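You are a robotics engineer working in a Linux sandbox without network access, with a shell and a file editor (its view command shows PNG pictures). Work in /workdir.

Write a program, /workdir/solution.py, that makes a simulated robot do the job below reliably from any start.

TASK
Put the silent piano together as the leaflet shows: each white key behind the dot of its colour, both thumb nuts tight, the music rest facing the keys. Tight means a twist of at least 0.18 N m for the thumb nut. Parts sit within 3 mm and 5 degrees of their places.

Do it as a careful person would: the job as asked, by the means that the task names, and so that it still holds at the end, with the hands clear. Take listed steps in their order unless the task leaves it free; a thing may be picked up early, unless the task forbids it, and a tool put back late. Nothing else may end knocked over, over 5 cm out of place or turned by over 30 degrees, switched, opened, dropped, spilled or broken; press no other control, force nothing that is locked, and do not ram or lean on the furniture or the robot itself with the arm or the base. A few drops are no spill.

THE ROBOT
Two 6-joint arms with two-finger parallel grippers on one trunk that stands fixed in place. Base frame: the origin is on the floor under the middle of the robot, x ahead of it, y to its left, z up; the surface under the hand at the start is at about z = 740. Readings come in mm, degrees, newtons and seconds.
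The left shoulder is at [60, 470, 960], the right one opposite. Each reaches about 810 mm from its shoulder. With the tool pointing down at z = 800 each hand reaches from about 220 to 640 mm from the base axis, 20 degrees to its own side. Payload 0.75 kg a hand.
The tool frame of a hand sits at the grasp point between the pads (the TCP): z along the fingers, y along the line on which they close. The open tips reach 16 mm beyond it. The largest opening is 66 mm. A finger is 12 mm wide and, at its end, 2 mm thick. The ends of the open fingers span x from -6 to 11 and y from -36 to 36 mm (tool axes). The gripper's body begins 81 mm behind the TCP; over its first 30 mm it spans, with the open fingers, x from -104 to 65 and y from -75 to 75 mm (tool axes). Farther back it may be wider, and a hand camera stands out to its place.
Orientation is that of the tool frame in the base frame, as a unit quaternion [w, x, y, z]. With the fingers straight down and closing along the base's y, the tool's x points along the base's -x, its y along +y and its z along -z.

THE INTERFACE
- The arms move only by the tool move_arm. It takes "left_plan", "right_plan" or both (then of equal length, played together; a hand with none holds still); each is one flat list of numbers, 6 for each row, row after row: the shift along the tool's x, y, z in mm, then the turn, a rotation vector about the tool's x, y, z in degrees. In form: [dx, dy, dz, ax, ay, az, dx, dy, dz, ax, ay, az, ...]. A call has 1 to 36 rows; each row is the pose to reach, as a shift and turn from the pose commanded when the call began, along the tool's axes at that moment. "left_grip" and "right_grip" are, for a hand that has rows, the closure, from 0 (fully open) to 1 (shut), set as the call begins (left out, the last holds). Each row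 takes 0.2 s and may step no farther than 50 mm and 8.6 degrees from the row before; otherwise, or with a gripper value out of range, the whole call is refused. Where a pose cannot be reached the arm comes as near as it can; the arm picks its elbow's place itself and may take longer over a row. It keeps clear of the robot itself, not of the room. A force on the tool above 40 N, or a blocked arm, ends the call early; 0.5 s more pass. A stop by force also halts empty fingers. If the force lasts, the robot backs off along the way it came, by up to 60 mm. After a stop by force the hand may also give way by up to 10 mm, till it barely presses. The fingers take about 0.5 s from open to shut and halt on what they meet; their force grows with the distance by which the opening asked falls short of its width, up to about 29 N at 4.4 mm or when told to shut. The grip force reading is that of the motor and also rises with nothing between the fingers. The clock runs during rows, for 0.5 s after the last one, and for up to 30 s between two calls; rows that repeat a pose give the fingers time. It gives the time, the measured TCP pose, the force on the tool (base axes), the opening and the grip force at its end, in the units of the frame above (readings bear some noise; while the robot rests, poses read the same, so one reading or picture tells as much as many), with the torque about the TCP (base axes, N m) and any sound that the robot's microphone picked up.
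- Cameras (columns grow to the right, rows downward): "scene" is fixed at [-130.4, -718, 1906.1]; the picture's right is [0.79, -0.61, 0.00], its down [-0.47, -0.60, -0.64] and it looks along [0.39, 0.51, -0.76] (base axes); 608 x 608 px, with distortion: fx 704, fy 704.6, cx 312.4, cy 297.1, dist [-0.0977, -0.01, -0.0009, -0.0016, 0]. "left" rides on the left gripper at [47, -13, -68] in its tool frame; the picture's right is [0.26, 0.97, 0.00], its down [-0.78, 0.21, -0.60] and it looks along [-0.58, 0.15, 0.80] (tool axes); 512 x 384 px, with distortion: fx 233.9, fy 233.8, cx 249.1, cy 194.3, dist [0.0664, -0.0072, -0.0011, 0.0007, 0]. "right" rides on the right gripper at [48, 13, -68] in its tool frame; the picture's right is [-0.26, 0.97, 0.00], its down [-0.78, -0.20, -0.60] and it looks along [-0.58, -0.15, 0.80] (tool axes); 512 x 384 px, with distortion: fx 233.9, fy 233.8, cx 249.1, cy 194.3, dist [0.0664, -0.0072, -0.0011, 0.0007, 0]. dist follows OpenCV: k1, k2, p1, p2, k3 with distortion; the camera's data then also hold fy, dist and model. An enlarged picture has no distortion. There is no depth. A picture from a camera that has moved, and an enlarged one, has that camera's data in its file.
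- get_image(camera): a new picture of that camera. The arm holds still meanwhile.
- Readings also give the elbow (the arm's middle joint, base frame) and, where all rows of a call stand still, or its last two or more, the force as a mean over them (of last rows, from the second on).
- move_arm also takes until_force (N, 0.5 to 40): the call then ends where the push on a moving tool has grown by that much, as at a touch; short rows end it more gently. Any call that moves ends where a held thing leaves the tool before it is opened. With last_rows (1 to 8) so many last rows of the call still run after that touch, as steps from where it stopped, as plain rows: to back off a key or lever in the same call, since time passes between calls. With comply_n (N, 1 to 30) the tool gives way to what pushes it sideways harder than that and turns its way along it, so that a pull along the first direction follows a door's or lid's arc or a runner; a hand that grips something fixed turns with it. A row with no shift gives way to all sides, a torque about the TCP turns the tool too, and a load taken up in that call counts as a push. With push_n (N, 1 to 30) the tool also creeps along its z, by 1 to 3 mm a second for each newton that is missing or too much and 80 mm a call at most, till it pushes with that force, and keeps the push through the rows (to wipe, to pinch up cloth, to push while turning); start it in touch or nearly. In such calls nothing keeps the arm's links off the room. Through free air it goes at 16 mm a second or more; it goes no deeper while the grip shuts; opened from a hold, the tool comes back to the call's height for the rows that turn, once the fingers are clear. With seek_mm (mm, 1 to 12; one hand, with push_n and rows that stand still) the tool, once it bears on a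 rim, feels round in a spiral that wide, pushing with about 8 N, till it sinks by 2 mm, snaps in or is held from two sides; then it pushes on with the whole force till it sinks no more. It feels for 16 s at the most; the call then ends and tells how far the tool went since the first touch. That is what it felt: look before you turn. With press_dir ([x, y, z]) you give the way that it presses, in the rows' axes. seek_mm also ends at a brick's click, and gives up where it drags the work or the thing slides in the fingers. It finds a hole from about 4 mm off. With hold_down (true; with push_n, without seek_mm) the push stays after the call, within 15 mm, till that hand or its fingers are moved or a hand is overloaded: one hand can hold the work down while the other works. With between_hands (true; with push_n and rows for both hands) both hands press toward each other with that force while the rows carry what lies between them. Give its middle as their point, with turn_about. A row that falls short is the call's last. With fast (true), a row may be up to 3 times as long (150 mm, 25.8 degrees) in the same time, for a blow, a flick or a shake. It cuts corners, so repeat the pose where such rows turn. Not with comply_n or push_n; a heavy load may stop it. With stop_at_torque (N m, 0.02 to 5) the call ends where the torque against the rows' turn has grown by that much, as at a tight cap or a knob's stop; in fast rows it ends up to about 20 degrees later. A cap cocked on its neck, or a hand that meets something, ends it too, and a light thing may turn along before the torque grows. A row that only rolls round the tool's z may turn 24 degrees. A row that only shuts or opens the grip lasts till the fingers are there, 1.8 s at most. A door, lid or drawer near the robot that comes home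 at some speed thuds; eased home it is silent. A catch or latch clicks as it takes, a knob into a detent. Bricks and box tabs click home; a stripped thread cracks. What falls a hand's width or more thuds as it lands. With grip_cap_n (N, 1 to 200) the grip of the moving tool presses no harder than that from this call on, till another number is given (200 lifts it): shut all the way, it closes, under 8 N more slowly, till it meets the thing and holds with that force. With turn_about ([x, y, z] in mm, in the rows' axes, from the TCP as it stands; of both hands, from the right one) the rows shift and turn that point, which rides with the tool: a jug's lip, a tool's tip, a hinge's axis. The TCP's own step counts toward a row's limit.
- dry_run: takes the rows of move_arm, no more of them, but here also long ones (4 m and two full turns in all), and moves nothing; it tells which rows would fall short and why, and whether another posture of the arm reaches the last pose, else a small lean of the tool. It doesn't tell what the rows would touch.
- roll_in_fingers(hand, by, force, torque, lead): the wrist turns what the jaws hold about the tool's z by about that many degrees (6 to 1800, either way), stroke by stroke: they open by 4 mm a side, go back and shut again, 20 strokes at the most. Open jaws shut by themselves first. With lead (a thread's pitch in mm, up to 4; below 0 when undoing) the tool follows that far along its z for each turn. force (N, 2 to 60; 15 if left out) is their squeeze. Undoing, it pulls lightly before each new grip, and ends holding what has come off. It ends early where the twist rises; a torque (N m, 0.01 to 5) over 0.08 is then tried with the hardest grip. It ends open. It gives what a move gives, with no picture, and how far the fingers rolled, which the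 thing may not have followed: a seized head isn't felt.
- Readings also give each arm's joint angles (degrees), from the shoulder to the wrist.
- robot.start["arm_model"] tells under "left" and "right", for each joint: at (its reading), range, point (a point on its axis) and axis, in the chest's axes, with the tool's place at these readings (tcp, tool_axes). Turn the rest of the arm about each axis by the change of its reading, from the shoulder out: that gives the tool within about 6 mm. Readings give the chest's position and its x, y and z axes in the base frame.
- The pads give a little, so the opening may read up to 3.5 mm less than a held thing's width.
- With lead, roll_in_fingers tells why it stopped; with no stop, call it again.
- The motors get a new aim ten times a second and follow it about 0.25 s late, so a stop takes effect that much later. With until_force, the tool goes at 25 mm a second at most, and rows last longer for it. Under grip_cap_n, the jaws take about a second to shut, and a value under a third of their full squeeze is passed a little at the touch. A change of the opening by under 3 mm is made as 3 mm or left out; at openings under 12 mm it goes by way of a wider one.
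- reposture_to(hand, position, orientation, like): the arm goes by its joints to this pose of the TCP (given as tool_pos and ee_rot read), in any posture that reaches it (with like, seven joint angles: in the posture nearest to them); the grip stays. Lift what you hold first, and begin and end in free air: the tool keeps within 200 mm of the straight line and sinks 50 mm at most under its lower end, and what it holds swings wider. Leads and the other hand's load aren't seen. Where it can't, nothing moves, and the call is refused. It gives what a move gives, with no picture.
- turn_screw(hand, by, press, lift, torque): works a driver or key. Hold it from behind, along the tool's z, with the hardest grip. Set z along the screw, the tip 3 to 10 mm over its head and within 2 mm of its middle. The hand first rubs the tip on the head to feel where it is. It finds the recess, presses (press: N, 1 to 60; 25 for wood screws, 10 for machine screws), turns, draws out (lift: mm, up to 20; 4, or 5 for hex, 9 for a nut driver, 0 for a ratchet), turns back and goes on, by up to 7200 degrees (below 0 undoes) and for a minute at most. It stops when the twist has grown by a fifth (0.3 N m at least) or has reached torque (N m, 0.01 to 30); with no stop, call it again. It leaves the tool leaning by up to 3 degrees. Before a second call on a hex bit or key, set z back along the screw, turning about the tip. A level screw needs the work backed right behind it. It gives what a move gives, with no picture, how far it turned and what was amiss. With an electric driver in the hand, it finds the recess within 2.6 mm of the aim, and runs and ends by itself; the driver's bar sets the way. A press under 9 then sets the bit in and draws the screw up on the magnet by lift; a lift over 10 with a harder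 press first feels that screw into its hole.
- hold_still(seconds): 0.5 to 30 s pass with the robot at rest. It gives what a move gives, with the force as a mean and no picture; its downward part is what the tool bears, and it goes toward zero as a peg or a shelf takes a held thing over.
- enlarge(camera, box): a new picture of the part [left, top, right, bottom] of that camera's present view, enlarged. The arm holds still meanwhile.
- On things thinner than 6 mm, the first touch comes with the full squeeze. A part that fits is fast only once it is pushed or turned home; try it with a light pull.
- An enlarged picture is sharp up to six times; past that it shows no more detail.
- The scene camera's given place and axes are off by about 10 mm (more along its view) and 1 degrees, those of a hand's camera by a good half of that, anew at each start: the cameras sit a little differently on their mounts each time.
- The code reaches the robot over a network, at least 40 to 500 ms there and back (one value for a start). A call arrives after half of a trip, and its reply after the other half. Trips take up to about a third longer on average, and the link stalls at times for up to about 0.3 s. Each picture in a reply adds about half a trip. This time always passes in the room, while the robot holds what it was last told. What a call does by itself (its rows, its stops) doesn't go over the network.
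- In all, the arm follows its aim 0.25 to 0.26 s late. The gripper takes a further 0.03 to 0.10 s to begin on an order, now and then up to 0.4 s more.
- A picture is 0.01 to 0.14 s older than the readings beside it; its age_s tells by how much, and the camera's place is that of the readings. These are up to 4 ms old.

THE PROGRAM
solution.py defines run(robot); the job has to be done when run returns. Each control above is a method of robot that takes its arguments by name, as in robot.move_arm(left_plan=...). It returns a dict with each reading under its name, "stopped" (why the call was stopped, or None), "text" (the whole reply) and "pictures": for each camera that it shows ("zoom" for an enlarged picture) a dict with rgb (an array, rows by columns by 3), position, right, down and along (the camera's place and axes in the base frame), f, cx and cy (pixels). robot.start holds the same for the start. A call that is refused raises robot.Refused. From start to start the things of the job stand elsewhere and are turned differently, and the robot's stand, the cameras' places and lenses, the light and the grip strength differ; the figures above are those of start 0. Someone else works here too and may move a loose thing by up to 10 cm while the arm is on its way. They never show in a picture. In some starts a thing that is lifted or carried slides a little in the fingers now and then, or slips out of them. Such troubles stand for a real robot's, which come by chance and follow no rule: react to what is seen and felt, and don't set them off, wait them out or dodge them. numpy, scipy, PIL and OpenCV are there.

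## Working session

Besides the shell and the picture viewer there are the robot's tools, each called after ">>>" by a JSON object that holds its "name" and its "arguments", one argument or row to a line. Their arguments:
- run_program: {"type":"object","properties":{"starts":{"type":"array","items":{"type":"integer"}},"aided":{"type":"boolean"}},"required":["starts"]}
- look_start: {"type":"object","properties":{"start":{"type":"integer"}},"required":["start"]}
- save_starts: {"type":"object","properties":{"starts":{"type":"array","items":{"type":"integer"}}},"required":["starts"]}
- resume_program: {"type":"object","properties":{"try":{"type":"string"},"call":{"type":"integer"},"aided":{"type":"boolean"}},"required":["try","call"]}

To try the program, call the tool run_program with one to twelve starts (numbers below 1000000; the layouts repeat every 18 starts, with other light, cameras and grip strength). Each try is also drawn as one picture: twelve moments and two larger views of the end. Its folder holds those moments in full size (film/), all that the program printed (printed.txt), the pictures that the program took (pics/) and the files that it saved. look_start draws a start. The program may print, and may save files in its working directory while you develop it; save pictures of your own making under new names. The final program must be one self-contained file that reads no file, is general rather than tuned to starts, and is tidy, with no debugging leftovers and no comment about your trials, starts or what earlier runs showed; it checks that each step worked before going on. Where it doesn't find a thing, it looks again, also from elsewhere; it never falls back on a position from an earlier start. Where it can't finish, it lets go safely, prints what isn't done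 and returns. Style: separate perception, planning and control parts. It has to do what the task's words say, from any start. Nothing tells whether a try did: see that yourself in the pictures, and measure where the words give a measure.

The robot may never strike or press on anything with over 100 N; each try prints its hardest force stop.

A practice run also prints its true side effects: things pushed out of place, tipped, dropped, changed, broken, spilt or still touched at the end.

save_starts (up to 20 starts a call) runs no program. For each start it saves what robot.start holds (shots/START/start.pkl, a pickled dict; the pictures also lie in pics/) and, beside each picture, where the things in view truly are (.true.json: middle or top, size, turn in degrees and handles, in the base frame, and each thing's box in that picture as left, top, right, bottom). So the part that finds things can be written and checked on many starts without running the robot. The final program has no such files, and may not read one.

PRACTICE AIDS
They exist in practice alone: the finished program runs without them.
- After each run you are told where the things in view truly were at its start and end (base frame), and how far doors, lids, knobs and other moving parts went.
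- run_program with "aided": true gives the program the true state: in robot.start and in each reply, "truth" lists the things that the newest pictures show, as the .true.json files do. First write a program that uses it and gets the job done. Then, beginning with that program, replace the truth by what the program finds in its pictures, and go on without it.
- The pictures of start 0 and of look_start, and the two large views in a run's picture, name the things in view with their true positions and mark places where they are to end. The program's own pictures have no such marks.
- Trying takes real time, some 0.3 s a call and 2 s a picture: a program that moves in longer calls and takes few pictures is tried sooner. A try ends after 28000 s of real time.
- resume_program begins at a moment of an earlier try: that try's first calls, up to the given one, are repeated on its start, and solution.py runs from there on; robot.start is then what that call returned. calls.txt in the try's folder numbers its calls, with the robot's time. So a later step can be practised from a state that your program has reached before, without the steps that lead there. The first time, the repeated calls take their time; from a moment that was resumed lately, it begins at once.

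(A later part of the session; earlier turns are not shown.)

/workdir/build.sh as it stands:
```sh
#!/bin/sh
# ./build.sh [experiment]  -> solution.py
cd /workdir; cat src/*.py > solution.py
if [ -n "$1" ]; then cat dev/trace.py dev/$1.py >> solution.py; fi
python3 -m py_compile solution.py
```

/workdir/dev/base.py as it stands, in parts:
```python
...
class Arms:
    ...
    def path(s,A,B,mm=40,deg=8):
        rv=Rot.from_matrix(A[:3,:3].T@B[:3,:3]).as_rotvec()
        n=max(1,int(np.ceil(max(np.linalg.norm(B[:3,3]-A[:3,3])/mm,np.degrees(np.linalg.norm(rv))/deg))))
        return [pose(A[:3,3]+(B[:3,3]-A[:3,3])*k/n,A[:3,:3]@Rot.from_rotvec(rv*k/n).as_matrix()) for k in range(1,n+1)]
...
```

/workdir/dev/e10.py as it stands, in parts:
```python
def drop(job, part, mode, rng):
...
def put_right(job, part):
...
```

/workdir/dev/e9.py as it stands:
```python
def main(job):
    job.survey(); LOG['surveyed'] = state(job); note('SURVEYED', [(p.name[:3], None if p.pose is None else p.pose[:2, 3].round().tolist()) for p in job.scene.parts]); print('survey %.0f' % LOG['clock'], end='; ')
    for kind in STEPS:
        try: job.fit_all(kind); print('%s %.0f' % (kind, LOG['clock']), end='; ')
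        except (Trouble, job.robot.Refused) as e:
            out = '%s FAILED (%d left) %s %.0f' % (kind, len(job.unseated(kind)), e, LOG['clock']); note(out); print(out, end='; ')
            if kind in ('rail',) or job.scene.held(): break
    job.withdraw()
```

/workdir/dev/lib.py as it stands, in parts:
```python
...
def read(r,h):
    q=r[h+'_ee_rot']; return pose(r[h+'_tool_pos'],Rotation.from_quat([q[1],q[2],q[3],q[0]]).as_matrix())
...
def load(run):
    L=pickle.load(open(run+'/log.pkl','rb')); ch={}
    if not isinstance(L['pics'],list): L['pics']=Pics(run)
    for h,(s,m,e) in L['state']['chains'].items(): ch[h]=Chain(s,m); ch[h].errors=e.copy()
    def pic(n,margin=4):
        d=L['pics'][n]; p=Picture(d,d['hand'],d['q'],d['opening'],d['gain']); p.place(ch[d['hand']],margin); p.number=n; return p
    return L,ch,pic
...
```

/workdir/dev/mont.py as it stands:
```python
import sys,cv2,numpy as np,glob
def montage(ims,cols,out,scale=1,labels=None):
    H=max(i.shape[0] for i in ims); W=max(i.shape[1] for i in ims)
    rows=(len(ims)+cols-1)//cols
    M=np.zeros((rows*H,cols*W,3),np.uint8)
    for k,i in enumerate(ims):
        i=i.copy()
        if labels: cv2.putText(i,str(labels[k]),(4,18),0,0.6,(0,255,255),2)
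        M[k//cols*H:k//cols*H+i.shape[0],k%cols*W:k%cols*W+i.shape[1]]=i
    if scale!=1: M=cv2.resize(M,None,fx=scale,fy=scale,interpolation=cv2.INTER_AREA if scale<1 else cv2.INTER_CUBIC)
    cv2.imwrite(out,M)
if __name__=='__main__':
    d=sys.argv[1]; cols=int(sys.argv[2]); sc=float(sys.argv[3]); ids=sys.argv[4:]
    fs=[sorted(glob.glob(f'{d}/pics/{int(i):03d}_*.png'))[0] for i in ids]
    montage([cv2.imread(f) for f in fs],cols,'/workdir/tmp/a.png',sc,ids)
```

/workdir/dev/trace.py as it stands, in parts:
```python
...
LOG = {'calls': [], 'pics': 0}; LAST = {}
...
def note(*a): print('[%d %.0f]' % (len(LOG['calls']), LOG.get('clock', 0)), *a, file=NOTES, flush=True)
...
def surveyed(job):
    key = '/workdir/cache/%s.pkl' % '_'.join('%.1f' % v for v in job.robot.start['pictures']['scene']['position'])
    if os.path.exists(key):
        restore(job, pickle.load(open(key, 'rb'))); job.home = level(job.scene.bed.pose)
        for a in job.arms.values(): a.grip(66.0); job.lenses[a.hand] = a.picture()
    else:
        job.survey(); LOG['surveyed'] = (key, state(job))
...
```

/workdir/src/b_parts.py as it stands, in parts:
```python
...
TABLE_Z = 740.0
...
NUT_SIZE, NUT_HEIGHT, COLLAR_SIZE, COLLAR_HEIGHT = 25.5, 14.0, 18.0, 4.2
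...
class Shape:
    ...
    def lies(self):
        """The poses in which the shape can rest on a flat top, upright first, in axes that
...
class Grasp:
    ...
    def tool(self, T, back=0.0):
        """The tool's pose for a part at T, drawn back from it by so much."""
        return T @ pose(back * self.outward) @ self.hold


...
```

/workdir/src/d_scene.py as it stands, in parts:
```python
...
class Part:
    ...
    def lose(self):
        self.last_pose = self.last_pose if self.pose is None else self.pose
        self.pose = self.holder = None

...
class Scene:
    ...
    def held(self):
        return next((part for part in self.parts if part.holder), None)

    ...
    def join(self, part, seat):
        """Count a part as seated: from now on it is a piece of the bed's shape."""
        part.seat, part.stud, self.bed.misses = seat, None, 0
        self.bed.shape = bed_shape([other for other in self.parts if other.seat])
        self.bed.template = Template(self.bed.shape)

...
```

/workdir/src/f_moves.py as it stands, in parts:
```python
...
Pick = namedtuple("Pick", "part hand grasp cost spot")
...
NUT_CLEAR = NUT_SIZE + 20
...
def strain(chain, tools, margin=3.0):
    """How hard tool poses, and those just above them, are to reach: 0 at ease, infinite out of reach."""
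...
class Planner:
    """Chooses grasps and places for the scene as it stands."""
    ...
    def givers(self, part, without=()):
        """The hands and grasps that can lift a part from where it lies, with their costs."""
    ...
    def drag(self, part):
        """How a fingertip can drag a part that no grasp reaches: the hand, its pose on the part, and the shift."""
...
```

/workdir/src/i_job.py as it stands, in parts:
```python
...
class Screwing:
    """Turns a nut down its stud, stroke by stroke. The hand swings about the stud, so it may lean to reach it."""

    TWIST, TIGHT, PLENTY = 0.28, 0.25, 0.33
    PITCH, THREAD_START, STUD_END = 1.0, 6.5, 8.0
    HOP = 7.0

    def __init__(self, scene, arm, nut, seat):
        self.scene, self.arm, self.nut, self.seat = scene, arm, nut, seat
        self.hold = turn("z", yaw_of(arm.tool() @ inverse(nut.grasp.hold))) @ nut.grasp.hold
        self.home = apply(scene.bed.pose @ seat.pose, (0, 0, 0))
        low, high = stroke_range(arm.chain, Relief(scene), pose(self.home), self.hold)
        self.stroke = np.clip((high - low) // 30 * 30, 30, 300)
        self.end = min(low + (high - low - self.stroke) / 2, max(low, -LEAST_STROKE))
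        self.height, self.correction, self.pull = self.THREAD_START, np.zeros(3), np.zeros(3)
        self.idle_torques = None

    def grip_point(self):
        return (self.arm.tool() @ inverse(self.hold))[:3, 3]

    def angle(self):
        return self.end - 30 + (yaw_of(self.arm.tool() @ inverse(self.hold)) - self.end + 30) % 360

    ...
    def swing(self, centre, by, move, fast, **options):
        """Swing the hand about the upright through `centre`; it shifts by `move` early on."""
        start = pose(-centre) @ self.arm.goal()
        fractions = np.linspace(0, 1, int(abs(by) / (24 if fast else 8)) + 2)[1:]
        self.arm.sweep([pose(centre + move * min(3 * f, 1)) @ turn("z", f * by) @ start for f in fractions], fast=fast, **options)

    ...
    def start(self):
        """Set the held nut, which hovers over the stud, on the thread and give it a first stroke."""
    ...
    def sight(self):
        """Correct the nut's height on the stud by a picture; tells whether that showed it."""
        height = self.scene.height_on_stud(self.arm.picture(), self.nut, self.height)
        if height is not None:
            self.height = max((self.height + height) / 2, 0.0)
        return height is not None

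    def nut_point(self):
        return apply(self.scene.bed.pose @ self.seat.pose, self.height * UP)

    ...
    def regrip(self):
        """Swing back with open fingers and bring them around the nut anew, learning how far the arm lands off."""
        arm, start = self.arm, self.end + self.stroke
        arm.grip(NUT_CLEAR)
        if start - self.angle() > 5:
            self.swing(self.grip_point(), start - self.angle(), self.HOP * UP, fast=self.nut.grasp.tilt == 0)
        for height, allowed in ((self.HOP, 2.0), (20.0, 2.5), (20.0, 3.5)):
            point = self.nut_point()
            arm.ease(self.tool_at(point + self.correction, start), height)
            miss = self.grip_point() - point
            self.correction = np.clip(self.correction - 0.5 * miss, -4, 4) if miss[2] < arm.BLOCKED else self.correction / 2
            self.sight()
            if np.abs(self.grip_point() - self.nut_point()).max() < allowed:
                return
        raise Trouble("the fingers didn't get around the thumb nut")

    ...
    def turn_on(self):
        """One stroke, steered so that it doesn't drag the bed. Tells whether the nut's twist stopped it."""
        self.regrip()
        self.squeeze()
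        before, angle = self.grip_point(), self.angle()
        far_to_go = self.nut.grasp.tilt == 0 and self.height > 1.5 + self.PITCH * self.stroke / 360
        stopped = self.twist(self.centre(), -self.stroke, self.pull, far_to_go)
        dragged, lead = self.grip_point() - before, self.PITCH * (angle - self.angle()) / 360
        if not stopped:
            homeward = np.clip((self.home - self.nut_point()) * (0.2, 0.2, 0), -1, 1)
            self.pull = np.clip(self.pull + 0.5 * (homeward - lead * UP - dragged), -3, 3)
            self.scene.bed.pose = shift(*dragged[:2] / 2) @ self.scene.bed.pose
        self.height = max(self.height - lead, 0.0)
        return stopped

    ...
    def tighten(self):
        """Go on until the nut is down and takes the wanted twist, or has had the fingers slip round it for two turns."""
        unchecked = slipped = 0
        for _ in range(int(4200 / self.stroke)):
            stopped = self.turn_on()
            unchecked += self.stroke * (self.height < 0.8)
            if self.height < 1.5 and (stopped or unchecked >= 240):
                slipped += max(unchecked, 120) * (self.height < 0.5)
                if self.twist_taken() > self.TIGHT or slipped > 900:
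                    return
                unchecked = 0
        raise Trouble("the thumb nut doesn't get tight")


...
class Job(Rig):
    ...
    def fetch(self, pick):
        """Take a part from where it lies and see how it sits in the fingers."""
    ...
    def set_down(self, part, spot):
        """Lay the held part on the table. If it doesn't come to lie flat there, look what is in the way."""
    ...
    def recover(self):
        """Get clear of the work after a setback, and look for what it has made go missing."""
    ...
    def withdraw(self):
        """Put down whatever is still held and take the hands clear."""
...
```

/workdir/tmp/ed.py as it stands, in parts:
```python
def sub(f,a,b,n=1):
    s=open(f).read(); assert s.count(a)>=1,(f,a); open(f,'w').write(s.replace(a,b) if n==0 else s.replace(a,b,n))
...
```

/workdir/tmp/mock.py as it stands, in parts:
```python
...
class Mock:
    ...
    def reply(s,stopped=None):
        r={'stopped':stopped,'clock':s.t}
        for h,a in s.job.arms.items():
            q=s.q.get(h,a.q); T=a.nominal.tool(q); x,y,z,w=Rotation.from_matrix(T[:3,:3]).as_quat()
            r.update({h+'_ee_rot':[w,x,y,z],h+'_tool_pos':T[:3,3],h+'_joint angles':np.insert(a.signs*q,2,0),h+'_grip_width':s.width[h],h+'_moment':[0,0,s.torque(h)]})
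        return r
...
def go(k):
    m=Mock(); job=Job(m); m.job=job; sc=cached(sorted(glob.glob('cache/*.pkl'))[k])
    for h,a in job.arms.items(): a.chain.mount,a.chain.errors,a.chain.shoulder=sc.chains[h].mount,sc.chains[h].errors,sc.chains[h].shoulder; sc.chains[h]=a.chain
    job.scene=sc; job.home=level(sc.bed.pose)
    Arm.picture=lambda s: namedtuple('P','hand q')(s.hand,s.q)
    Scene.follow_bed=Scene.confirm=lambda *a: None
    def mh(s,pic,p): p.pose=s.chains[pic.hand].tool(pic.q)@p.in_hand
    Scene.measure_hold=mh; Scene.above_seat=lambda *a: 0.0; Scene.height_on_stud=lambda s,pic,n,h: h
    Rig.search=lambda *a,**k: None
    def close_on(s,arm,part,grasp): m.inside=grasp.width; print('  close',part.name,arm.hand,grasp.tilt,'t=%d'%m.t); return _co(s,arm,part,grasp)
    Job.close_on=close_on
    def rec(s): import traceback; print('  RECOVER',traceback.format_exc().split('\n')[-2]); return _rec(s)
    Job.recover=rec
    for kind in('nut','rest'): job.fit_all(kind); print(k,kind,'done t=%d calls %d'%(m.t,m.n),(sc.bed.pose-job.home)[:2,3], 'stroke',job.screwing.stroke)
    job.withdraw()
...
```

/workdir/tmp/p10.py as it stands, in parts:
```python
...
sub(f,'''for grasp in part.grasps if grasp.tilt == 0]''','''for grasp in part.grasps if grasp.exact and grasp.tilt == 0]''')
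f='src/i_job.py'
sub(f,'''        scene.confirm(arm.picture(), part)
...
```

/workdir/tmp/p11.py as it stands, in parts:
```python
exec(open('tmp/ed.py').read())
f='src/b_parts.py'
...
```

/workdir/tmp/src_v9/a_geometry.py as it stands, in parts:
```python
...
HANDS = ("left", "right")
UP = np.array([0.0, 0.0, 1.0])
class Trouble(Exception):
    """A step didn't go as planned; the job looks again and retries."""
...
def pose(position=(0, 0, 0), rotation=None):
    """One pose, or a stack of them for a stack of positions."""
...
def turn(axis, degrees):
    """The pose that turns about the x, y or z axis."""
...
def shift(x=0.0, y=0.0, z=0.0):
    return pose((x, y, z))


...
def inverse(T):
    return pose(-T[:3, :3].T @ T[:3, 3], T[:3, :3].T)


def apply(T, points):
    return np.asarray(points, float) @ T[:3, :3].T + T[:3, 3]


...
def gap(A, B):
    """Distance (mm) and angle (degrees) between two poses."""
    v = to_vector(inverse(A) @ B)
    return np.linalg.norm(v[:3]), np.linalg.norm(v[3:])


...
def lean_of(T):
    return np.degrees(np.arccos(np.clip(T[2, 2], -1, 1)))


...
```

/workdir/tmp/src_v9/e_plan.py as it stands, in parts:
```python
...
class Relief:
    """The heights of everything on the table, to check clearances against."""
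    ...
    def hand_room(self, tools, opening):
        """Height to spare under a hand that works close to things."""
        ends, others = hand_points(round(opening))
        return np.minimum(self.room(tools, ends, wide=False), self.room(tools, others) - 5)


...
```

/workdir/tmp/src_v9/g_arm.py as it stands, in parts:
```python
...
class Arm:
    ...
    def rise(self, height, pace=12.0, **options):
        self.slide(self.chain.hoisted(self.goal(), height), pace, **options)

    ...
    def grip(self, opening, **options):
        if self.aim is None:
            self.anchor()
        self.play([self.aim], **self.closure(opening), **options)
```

```bash
cd /workdir && for r in 017_start18 017_start19 017_start20 017_start23 017_start25 016_start10 016_start15 016_start9; do echo "== $r"; awk '/FETCH thumb/{f=1} f' runs/$r/notes.txt | grep -B3 -A4 "held thing left" | cut -c1-150 | head -9; done
```

```text
== 017_start18
[588 1199]   bed pic 167 [-0.03  0.49  0.17  0.02 -0.01  0.04] 453/0.81
[588 1199]   on_stud pic 167 0.4815793053019206 thought 0.6 [ 0.11 -0.15  0.48] 52/1.00
[589 1201]   grip 0.0 -> 24.7
[590 1206] move_arm stopped in row 14 (left hand): the held thing left the tool; the commanded pose is now the measured one ['stopped in row 14 (left 
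[590 1206]   twist -300.0 stop True turned -103 from [-0.18 -0.07  0.39] dragged [-12.2   -6.28  -2.82] pull [ 1.25  1.79 -0.04] h 0.5
[592 1209]   grip 45.5 -> 45.1
[594 1212]   ease [ -9.27 -18.79   6.26  -1.33  -0.47  -2.6 ] dq [-2.01 -0.54 -0.29 -0.85 -0.35  0.97] [ 1  1  1  1 -1 -1]
[595 1212]   bed pic 168 [-2.36  3.17  0.05  0.17  0.03 -0.48] 591/0.88
== 017_start19
[490 957]   bed pic 143 [ 0.09 -0.18 -0.09  0.   -0.02  0.03] 264/0.64
[490 957]   on_stud pic 143 0.1426237825279486 thought 0.2 [0.03 0.23 0.14] 48/0.94
[491 959]   grip 0.0 -> 25.2
[492 965] move_arm stopped in row 17 (right hand): the held thing left the tool; the commanded pose is now the measured one ['stopped in row 17 (right
[492 965]   twist -300.0 stop True turned -130 from [-0.21  0.04 -0.55] dragged [2.61 9.24 0.97] pull [-0.7   2.99  0.73] h 0.2
[494 967]   grip 45.5 -> 45.1
[496 971]   ease [-2.91 25.76  9.89  1.67 -1.24  1.88] dq [ 2.24 -0.54 -0.92  1.1  -0.31 -0.03] [-1  1  1 -1 -1  1]
[497 971]   bed pic 144 [ 8.08 -6.25 -0.09 -0.05  0.09 -2.78] 74/0.15 462/0.77
== 017_start20
[540 1074]   bed pic 155 [ 0.07  0.23 -0.02  0.03 -0.    0.  ] 216/0.53
[540 1074]   on_stud pic 155 0.32131926131035016 thought 0.4 [-0.03  0.09  0.32] 48/1.00
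[541 1075]   grip 0.0 -> 24.6
[542 1082] move_arm stopped in row 15 (right hand): the held thing left the tool; the commanded pose is now the measured one ['stopped in row 15 (righ
[542 1082]   twist -300.0 stop True turned -113 from [1.46 0.38 1.66] dragged [  2.4  -11.93   0.36] pull [-0.5   1.49 -0.03] h 0.3
[544 1084]   grip 45.5 -> 45.9
[546 1087]   ease [ 1.39  1.19  1.23  0.25 -0.39  0.35] dq [ 0.02 -0.05 -0.15 -0.02 -0.26 -0.32] [ 1  1  1  1 -1 -1]
[547 1087]   bed pic 156 [-4.22  0.36  0.1  -0.01 -0.03  0.49] 231/0.54
== 017_start23
[691 1655]   bed pic 247 [-0.01  0.21 -0.09 -0.01  0.01 -0.04] 374/0.82
[691 1655]   on_stud pic 247 0.5682910015276548 thought 0.7 [0.18 0.1  0.57] 51/1.00
[692 1657]   grip 0.0 -> 24.4
[693 1662] move_arm stopped in row 15 (right hand): the held thing left the tool; the commanded pose is now the measured one ['stopped in row 15 (righ
[693 1662]   twist -300.0 stop True turned -117 from [ 0.87  0.09 -1.31] dragged [ 2.3  -7.6  -0.94] pull [0.11 0.64 0.01] h 0.6
[695 1664]   grip 45.5 -> 45.5
[697 1667]   ease [ 15.29 -21.59   7.9   -0.16  -1.17  -2.72] dq [-2.48 -0.63 -0.39 -0.74  0.06  0.47] [-1  1  1 -1 -1  1]
[698 1667]   bed pic 248 [-7.39  1.77  0.31  0.27 -0.01  1.35] 273/0.38 349/0.55
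== 017_start25
[628 1361]   bed pic 179 [-0.34  0.13  0.28  0.03  0.02  0.  ] 407/0.47 118/0.16
[628 1361]   on_stud pic 179 0.735961164475043 thought 0.7 [-0.01 -0.02  0.74] 47/0.96
[629 1364]   grip 0.0 -> 24.2
[630 1368] move_arm stopped in row 9 (left hand): the held thing left the tool; the commanded pose is now the measured one ['stopped in row 9 (left ha
[630 1368]   twist -300.0 stop True turned -71 from [-0.2  -0.49 -0.78] dragged [-12.03 -13.57  -0.27] pull [1.96 2.64 0.58] h 0.7
[632 1370]   grip 45.5 -> 45.1
[634 1374]   ease [ 1.14 -0.28  0.75 -0.21 -0.21  0.15] dq [ 0.06 -0.05 -0.06 -0.04 -0.19 -0.08] [ 1  1  1  1 -1 -1]
[635 1374]   bed pic 180 [-1.42  0.47  0.22 -0.04  0.    0.21] 418/0.55
== 016_start10
[456 821]   grip 35.5 -> 35.4
[458 824]   ease [-0.69  0.33  0.71 -0.05 -0.1  -0.07] dq [ 0.12 -0.16  0.14 -0.12 -0.03  0.25] [-1  1  1 -1 -1  1]
[460 825]   grip 0.0 -> 24.8
[461 832] move_arm stopped in row 16 (right hand): the held thing left the tool; the commanded pose is now the measured one ['stopped in row 16 (right
[461 832] TROUBLE in sweep the right arm was stopped in row 16 (right hand): the held thing left the tool; the commanded pose is now the measured one
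[463 833]   grip 35.5 -> 36.0
[465 837]   ease [ 14.43 -18.45   7.04  -0.35  -0.87  -1.78] dq [-2.52 -0.69 -0.33 -0.89  0.47 -0.28] [-1  1  1 -1 -1  1]
[466 837] TROUBLE in insert the key bed isn't where it was
[467 838]   grip 35.5 -> 34.7
== 016_start15
[495 931]   grip 35.5 -> 35.9
[497 934]   ease [-0.05 -0.28 -0.04 -0.08  0.08  0.13] dq [-0.01  0.04 -0.07 -0.03  0.14 -0.13] [-1  1  1 -1 -1  1]
[499 936]   grip 0.0 -> 24.4
[500 941] move_arm stopped in row 14 (right hand): the held thing left the tool; the commanded pose is now the measured one ['stopped in row 14 (right
[500 941] TROUBLE in sweep the right arm was stopped in row 14 (right hand): the held thing left the tool; the commanded pose is now the measured one
[502 942]   grip 35.5 -> 36.1
[504 946]   ease [ 12.09 -17.34   7.5   -0.19  -0.94  -1.84] dq [-2.13 -0.79 -0.11 -0.7   0.18  0.02] [-1  1  1 -1 -1  1]
[506 949]   ease [ 18.83 -24.08   4.85  -0.16  -0.86  -3.25] dq [-3.14 -0.13 -0.78 -0.63  0.25  0.38] [-1  1  1 -1 -1  1]
[508 952]   ease [-2.24  1.6   0.38  0.12  0.07  0.21] dq [ 0.23 -0.23  0.37  0.15 -0.14 -0.04] [-1  1  1 -1 -1  1]
== 016_start9
[642 1422] move_arm stopped in row 7 (right hand): the force on the tool passed its limit at 40 N (the readings are from after the stop); the commande
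[642 1422] TROUBLE in look_from the right arm was stopped in row 7 (right hand): the force on the tool passed its limit at 40 N (the readings are from
[644 1424]   grip 0.0 -> 24.6
[646 1429] move_arm stopped in row 8 (right hand): the held thing left the tool; the commanded pose is now the measured one ['stops so far: 3, the har
[646 1429] TROUBLE in look_from the right arm was stopped in row 8 (right hand): the held thing left the tool; the commanded pose is now the measured 
[648 1431]   grip 0.0 -> 0.0
[651 1436] look right pic 177 doubt 0.45 missing ['key b', 'thumb']
[653 1441] look right pic 178 doubt 0.45 missing ['key b', 'thumb', 'music']
[655 1445] look right pic 179 doubt 0.45 missing ['key b', 'thumb', 'music']
```

```bash
cd /workdir && grep -l -i crack runs/*/notes.txt; cat > tmp/z6.py <<'E'
exec(open('/workdir/dev/lib.py').read())
for run in sorted(glob.glob('runs/01[67]_*')):
    L=pickle.load(open(run+'/log.pkl','rb')); C=L['calls']
    for i,(n,kw,r) in enumerate(C):
        if n=='move_arm' and 'stop_at_torque' in kw and r['stopped']:
            h='left' if 'left_plan' in kw else 'right'; A,B=read(C[i-1][2],h),read(r,h)
            d=B[:3,:3].T@(B-A)[:3,3]
            print(run[5:],i,h,'LEFT' if 'held thing' in r['stopped'] else 'torq' if 'torque' in r['stopped'] else 'forc','tilt %2.0f'%(180-lean_of(A)),'hand moved (tool)',d.round(1),'open %.1f->%.1f'%(C[i-1][2][h+'_grip_width'],r[h+'_grip_width']),'F %.0f'%C[i-1][2][h+'_gripper_force'],'Mz %.2f'%r[h+'_moment'][2],'fast' if kw.get('fast') else '')
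E
python3 tmp/z6.py
```

```text
016_start0 625 left torq tilt  0 hand moved (tool) [0.9 0.1 0.3] open 24.3->24.3 F 29 Mz -0.09 
016_start10 460 right LEFT tilt  1 hand moved (tool) [12.8 -7.8  0.4] open 24.8->0.0 F 29 Mz 0.03 
016_start10 504 right LEFT tilt  1 hand moved (tool) [17.8 -1.6  0.6] open 24.4->0.0 F 29 Mz 0.06 
016_start12 499 right torq tilt  4 hand moved (tool) [ 1.4 -0.1  0.3] open 24.8->24.2 F 33 Mz -0.20 
016_start12 707 left torq tilt 17 hand moved (tool) [0.1 0.2 0.2] open 24.2->24.2 F 33 Mz -0.30 
016_start13 532 right torq tilt  2 hand moved (tool) [ 0.8 -0.4  0.2] open 24.2->24.2 F 33 Mz -0.12 
016_start13 771 right torq tilt 21 hand moved (tool) [ 0.3  0.5 -0.2] open 24.5->24.5 F 33 Mz -0.23 
016_start14 438 right torq tilt  3 hand moved (tool) [-0.5 -0.7  0.2] open 24.5->24.8 F 33 Mz -0.23 
016_start14 651 right torq tilt 17 hand moved (tool) [ 0.1 -1.4  3.7] open 24.1->24.5 F 33 Mz -0.08 
016_start15 499 right LEFT tilt  1 hand moved (tool) [12.2 -6.3  2.2] open 24.4->0.0 F 32 Mz -0.03 
016_start15 521 right torq tilt  1 hand moved (tool) [ 7.4  1.3 -0.8] open 24.8->22.1 F 33 Mz -0.02 
016_start15 847 left torq tilt 13 hand moved (tool) [-1.   0.3 -1.1] open 24.4->24.4 F 31 Mz -0.16 
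016_start16 528 right torq tilt  5 hand moved (tool) [-9.1  0.1  0.8] open 24.4->24.1 F 33 Mz -0.18 
016_start6 438 right torq tilt  6 hand moved (tool) [ 0.3 -0.3  0.2] open 24.3->24.3 F 33 Mz -0.22 
016_start8 531 right torq tilt  3 hand moved (tool) [-0.2 -0.1 -0. ] open 24.8->24.1 F 33 Mz -0.21 
016_start8 825 right torq tilt 19 hand moved (tool) [-2.7  0.5 -0.4] open 24.8->24.5 F 33 Mz -0.15 
016_start9 547 right torq tilt  1 hand moved (tool) [ 1.5 -0.7 -0.1] open 24.8->24.4 F 32 Mz -0.10 
016_start9 747 right torq tilt  1 hand moved (tool) [-3.2 -1.3  0.3] open 24.4->24.6 F 33 Mz -0.02 
017_start18 589 left LEFT tilt  0 hand moved (tool) [12.6 -4.7  3. ] open 24.7->0.0 F 31 Mz 0.04 
017_start19 491 right LEFT tilt  1 hand moved (tool) [-7.7  5.5 -0.9] open 25.2->0.0 F 20 Mz 0.00 
017_start20 541 right LEFT tilt  2 hand moved (tool) [10.  -6.5 -0.5] open 24.6->0.0 F 33 Mz 0.02 
017_start20 650 right torq tilt  2 hand moved (tool) [0.8 0.3 0.1] open 24.3->24.3 F 33 Mz -0.10 
017_start21 486 right torq tilt  4 hand moved (tool) [ 8.3  0.4 -0.4] open 24.8->21.8 F 29 Mz 0.12 
017_start21 739 right torq tilt 24 hand moved (tool) [ 0.7 -0.1  1. ] open 24.3->24.4 F 29 Mz -0.17 
017_start22 505 right torq tilt  1 hand moved (tool) [-1.8 -1.4  0.1] open 24.6->24.3 F 33 Mz -0.25 
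017_start22 653 right torq tilt  1 hand moved (tool) [ 0.4 -0.4  0.1] open 24.8->24.2 F 33 Mz -0.28 
017_start23 692 right LEFT tilt  3 hand moved (tool) [ 5.2 -5.5  1.2] open 24.4->0.0 F 27 Mz 0.00 
017_start23 852 right torq tilt  3 hand moved (tool) [0.7 0.  0.4] open 24.8->24.4 F 27 Mz -0.16 
017_start25 629 left LEFT tilt  2 hand moved (tool) [17.7 -2.6  0.2] open 24.2->0.0 F 25 Mz 0.00 
017_start25 767 left torq tilt  1 hand moved (tool) [-3.4 -0.9  0.3] open 25.0->24.7 F 25 Mz 0.02 
017_start27 533 right torq tilt  1 hand moved (tool) [-0.9 -0.4  0.3] open 24.3->24.5 F 33 Mz -0.13 
017_start27 640 right torq tilt  1 hand moved (tool) [1.6 1.1 0.5] open 24.1->24.1 F 33 Mz -0.15 
017_start28 525 right torq tilt  1 hand moved (tool) [-2.  -0.2  0.2] open 24.7->24.4 F 33 Mz -0.06 
017_start28 544 right torq tilt  1 hand moved (tool) [ 1.3 -0.4  0. ] open 24.8->24.3 F 33 Mz -0.07 
017_start28 652 right torq tilt  1 hand moved (tool) [-4.2 -1.   0.2] open 24.3->24.6 F 33 Mz -0.13 
017_start29 841 right torq tilt  1 hand moved (tool) [ 0.9 -1.   0. ] open 24.8->24.3 F 33 Mz -0.13 
017_start29 977 right torq tilt  1 hand moved (tool) [ 0.7  0.1 -0.1] open 24.1->24.3 F 33 Mz -0.11 
017_start34 493 right torq tilt  5 hand moved (tool) [ 0.8 -0.5 -0. ] open 24.8->24.1 F 33 Mz -0.18 
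017_start34 603 right torq tilt  5 hand moved (tool) [0.6 0.  0.5] open 24.1->24.4 F 34 Mz -0.16 
```

```bash
cd /workdir && for r in runs/017_*; do echo -n "${r:9}: "; grep "twist taken" $r/notes.txt | awk '{printf "%.2f ", $NF}'; echo; done; grep -n "twist \|feel\|ease\|on_stud\|SEATED" runs/017_start19/notes.txt | sed -n '/49[0-9] 9/,/SEATED thumb/p' | cut -c1-170 | head -50
```

```text
start18: 0.09 0.37 0.08 0.29 
start19: 0.10 0.38 0.07 0.26 
start20: 0.08 0.37 0.45 
start21: 0.07 0.44 0.43 
start22: 0.02 0.36 0.05 0.44 
start23: 0.33 0.08 0.42 
start25: 0.30 0.14 0.28 
start27: 0.39 0.52 
start28: 0.09 0.25 0.36 0.45 
start29: 0.12 0.36 0.08 0.35 
start34: 0.13 0.46 0.40 
start35: 0.35 
443:[490 957]   on_stud pic 143 0.1426237825279486 thought 0.2 [0.03 0.23 0.14] 48/0.94
446:[492 965]   twist -300.0 stop True turned -130 from [-0.21  0.04 -0.55] dragged [2.61 9.24 0.97] pull [-0.7   2.99  0.73] h 0.2
448:[496 971]   ease [-2.91 25.76  9.89  1.67 -1.24  1.88] dq [ 2.24 -0.54 -0.92  1.1  -0.31 -0.03] [-1  1  1 -1 -1  1]
450:[497 971]   on_stud pic 144 None thought 0.0 [0. 0. 0.] 0/0.00
451:[498 975]   ease [-0.62  5.59 11.94  0.13 -0.3  -0.29] dq [ 0.6  -0.95 -0.66  0.    1.29  0.88] [-1  1  1 -1 -1  1]
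453:[499 975]   on_stud pic 145 -0.1424800138985347 thought 0.0 [ 0.06  0.16 -0.14] 40/0.98
454:[500 979]   ease [ 0.46 -0.06 -0.52  0.05 -0.06  0.35] dq [-0.03  0.08 -0.04  0.03 -0.11 -0.4 ] [-1  1  1 -1 -1  1]
456:[501 979]   on_stud pic 146 0.05375056923776356 thought 0.0 [0.11 0.16 0.05] 48/0.98
458:[503 982]   feel 0.18 0.13
459:[504 983]   feel 0.1 0.1
460:[505 984]   feel 0.27 0.25
461:[506 985]   feel 0.38 0.38
462:[506 985]   twist taken 0.38
464:[508 987] SEATED thumb nut
```

```bash
cd /workdir && cat > tmp/p12.py <<'E'
exec(open('tmp/ed.py').read())
f='src/i_job.py'
sub(f,'''    HOP = 7.0
''','''    HOP, NEARLY_DOWN = 7.0, 1.5
''')
sub(f,'''        self.home = apply(scene.bed.pose @ seat.pose, (0, 0, 0))
        low, high''','''        self.firm_hold = self.hold if nut.grasp.tilt else self.hold @ shift(x=-3.0)
        self.home = apply(scene.bed.pose @ seat.pose, (0, 0, 0))
        low, high''')
sub(f,'''        arm, start = self.arm, self.end + self.stroke
        arm.grip(NUT_CLEAR)
        if start - self.angle() > 5:
            self.swing(self.grip_point(), start - self.angle(), self.HOP * UP, fast=self.nut.grasp.tilt == 0)
        for height, allowed in ((self.HOP, 2.0), (20.0, 2.5), (20.0, 3.5)):
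''','''        arm, start = self.arm, self.end + self.stroke
        arm.grip(NUT_CLEAR)
        astray = np.linalg.norm((self.grip_point() - self.nut_point())[:2]) > 6
        if astray:
            arm.rise(20.0)
            self.sight()
        if start - self.angle() > 5:
            self.swing(self.grip_point(), start - self.angle(), self.HOP * UP, fast=self.nut.grasp.tilt == 0)
        for height, allowed in ((20.0 if astray else self.HOP, 2.0), (20.0, 2.5), (20.0, 3.5)):
''')
sub(f,'''        """One stroke, steered so that it doesn't drag the bed. Tells whether the nut's twist stopped it."""
        self.regrip()
''','''        """One stroke, steered so that it doesn't drag the bed. Tells whether the nut's twist stopped it.

        A nut that is nearly down is taken in the middle of the pads, so that its twist can't prise it out of them.
        """
        self.hold = self.firm_hold if self.height < self.NEARLY_DOWN else self.hold
        self.regrip()
''')
sub(f,'self.height > 1.5 + self.PITCH * self.stroke / 360','self.height > self.NEARLY_DOWN + self.PITCH * self.stroke / 360')
sub(f,'if self.height < 1.5 and (stopped','if self.height < self.NEARLY_DOWN and (stopped')
E
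python3 tmp/p12.py; sed -i "s/r={'stopped':stopped,'clock':s.t}/r={'stopped':stopped,'clock':s.t,'text':''}/; s/Scene.follow_bed=Scene.confirm=lambda \*a: None/Scene.follow_bed=Scene.confirm=Scene.watch=lambda *a,**k: None/" tmp/mock.py; (python3 tmp/mock.py 0 1 2 & python3 tmp/mock.py 3 4 5 > tmp/o2; wait; cat tmp/o2) 2>&1 | cut -c1-150 | tail -70
```

```text
  close thumb nut right 0 t=10
  close music rest right 15 t=181
  close key rail right 12 t=202
  close thumb nut right 0 t=224
0 nut done t=395 calls 238 [-14.14 -98.99] stroke 300.0
  close key rail right 12 t=406
  close music rest right 15 t=425
0 rest done t=444 calls 258 [-11.   0.] stroke 300.0
  RECOVER NoneType: None
  close thumb nut left 0 t=10
  close key rail left 12 t=189
  close thumb nut right 0 t=213
1 nut done t=383 calls 231 [-45. -30.] stroke 300.0
  close key rail left 12 t=391
  close music rest right 42 t=413
1 rest done t=430 calls 250 [-22.   0.] stroke 300.0
  RECOVER NoneType: None
  close thumb nut right 0 t=7
  close key rail right 30 t=23
  close thumb nut right 0 t=39
  close thumb nut right 0 t=229
2 nut done t=403 calls 239 [-105.  -75.] stroke 300.0
  close key rail right 12 t=413
  close music rest right 30 t=430
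2 rest done t=447 calls 258 [-22.  -0.] stroke 300.0
  RECOVER NoneType: None
  close thumb nut right 0 t=10
  close key rail right 12 t=194
  close thumb nut right 0 t=218
3 nut done t=389 calls 230 [-75. -90.] stroke 300.0
  close key rail right 12 t=399
  close music rest right 15 t=415
3 rest done t=432 calls 248 [-24.26  -3.83] stroke 300.0
  RECOVER NoneType: None
  close thumb nut right 0 t=9
  close key rail right 12 t=189
  close thumb nut right 0 t=205
4 nut done t=382 calls 230 [-90. -60.] stroke 300.0
  close key rail right 12 t=393
  close music rest right 15 t=408
4 rest done t=424 calls 248 [-22.   0.] stroke 300.0
  RECOVER NoneType: None
  close thumb nut right 0 t=7
  close key rail right 12 t=193
  close thumb nut right 0 t=208
5 nut done t=386 calls 230 [-45. -60.] stroke 300.0
  close key rail right 12 t=397
  close music rest right 15 t=412
5 rest done t=429 calls 248 [-22.  -0.] stroke 300.0
  RECOVER NoneType: None
```

```bash
cd /workdir && python3 - <<'E'
e9=open('dev/e9.py').read().replace('def main(','def full('); e10=open('dev/e10.py').read(); e10=e10[:e10.index('def main(')]
open('dev/e11.py','w').write(e9+e10+'''def lay(job, nut, slant):
    sc = job.scene; relief = Relief(sc, [nut]); opts = []; here = shift(*apply(nut.pose, (0, 0, 8))[:2], TABLE_Z)
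    for g in nut.grasps:
        if g.rescue and abs(np.degrees(np.arccos(g.outward[2])) - slant) < 1 and nut.pose[2, :3] @ g.outward > 0.68:
            side = np.degrees(np.arctan2(g.outward[1], g.outward[0]))
            lie = shift(z=NUT_SIZE / 2) @ turn('y', -90) @ inverse(shift(z=9) @ turn('z', side)) if slant == 45 else nut.lies[2].pose
            for h in HANDS:
                c0 = strain(sc.chains[h], g.tool(nut.pose))
                if c0 < np.inf and relief.hand_room(g.tool(nut.pose), g.opening) > 1:
                    for yaw in range(0, 360, 30):
                        T = here @ turn('z', yaw) @ lie
                        if relief.hand_room(g.tool(T), g.opening) > 1: opts.append((c0 + strain(sc.chains[h], g.tool(T)) + gap(g.tool(T), g.tool(nut.pose))[1] / 1000, h, g, T))
    if not opts or min(o[0] for o in opts) == np.inf: raise Trouble('no way to lay')
    _, h, g, T = min(opts, key=lambda o: o[0]); job.fetch(Pick(nut, h, g, 0, None)); job.set_down(nut, T)
def drill(job):
    surveyed(job); sc = job.scene; rng = np.random.default_rng(int(abs(job.robot.start['pictures']['scene']['position'][0]) * 10))
    pick = lambda kind: (lambda ps: ps[rng.integers(len(ps))])([p for p in sc.parts if p.kind == kind and p.pose is not None])
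    def roomy():
        nuts = [p for p in sc.parts if p.kind == 'nut' and p.pose is not None]; return max(nuts, key=lambda n: len(Planner(sc).givers(n)))
    for kind, mode in [('nut', 1), ('nut', 2), ('black', 'drag'), ('nut', 'drag'), ('nut', 'bed'), ('rest', 'bed'), ('nut', 60), ('rail', 'bed'), ('rest', 30)]:
        if LOG.get('clock', 0) > 1150 or sc.held(): break
        part = roomy() if kind == 'nut' else pick(kind)
        try:
            if mode in (1, 2):
                lay(job, part, 45)
                if mode == 2: lay(job, part, 135)
                note('LAID', part.pose[:3, 3], part.pose[2, :3]); part.lose()
            elif mode == 'drag': b = part.pose; job.drag(part); print('drag', part.name, None if part.pose is None else (part.pose - b)[:2, 3]); continue
            else: drop(job, part, mode, rng)
        except Trouble as e:
            print(kind, mode, 'no drop', e)
            with suppress(Trouble): job.recover()
        t = LOG['clock']; r = put_right(job, part); print(part.name, mode, r, '%.0f s' % (LOG['clock'] - t)); note('RESULT', r)
    job.withdraw()
def main(job):
    key = '/workdir/cache/%s.pkl' % '_'.join('%.1f' % v for v in job.robot.start['pictures']['scene']['position'])
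    (drill if os.path.exists(key) else full)(job)
''')
E
./build.sh e11; cp -r src tmp/src_v10; python3 - <<'E'
import glob,pickle,os
for r in sorted(glob.glob('/workdir/runs/01[46]_*')):
    try: L=pickle.load(open(r+'/log.pkl','rb'))
    except Exception: continue
    key='/workdir/cache/%s.pkl' % '_'.join('%.1f' % v for v in L['start']['pictures']['scene']['position']); print(r[-11:],os.path.exists(key),end='; ')
E
python3 - <<'E'
import pickle,glob
S=pickle.load(open(sorted(glob.glob('/workdir/cache/*.pkl'))[0],'rb')); print(S.keys(), [ (p[0][:3],p[2],p[4],p[5]) for p in S['parts']][:4], S['learned'])
E
sed -n 1,12p tmp/b1.py | cut -c1-220; df -h /workdir | tail -1
```

```text
/014_start1 True; 014_start11 True; /014_start2 True; /014_start4 True; /014_start5 True; /014_start7 True; /014_start9 True; /016_start0 True; 016_start10 True; 016_start12 True; 016_start13 True; 016_start14 True; 016_start15 True; 016_start16 True; 016_start17 True; /016_start3 True; /016_start6 True; /016_start8 True; /016_start9 True; dict_keys(['chains', 'parts', 'learned', 'colours', 'table']) [('key', None, None, None), ('red', None, None, None), ('ora', None, None, None), ('yel', None, None, None)] {'left': array([[0., 0., 0., 0., 0., 0.],
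       [0., 0., 0., 0., 0., 0.]]), 'right': array([[0., 0., 0., 0., 0., 0.],
       [0., 0., 0., 0., 0., 0.]])}
exec(open('/workdir/dev/lib.py').read())
def cached(f):
    S=pickle.load(open(f,'rb')); ch={}
    for h,(s,m,e) in S['chains'].items(): ch[h]=Chain(s,m); ch[h].errors=e.copy()
    sc=Scene(ch)
    for p,r in zip(sc.parts,S['parts']): p.pose=p.last_pose=r[1]
    t=sc.table=TableMap.__new__(TableMap); t.inland,t.heights=S['table']
    for p in sc.parts:
        if p.kind in('white','black','rail'): p.seat=sc.open_seats(p)[0]
    sc.join(p0:=sc.parts[1],p0.seat); return sc
def draw(sc,poses,name):
    R=Relief(sc,without=[sc.bed]); im=cv2.cvtColor(np.uint8(np.where(R.near>1,90+np.minimum(R.near,160),0)),cv2.COLOR_GRAY2BGR); im[...,0]=np.maximum(im[...,0],np.uint8(cv2.resize(sc.table.inland,R.SIZE[::-1])>0)*90)
/dev/vda        252G   10G   72G  13% /
```

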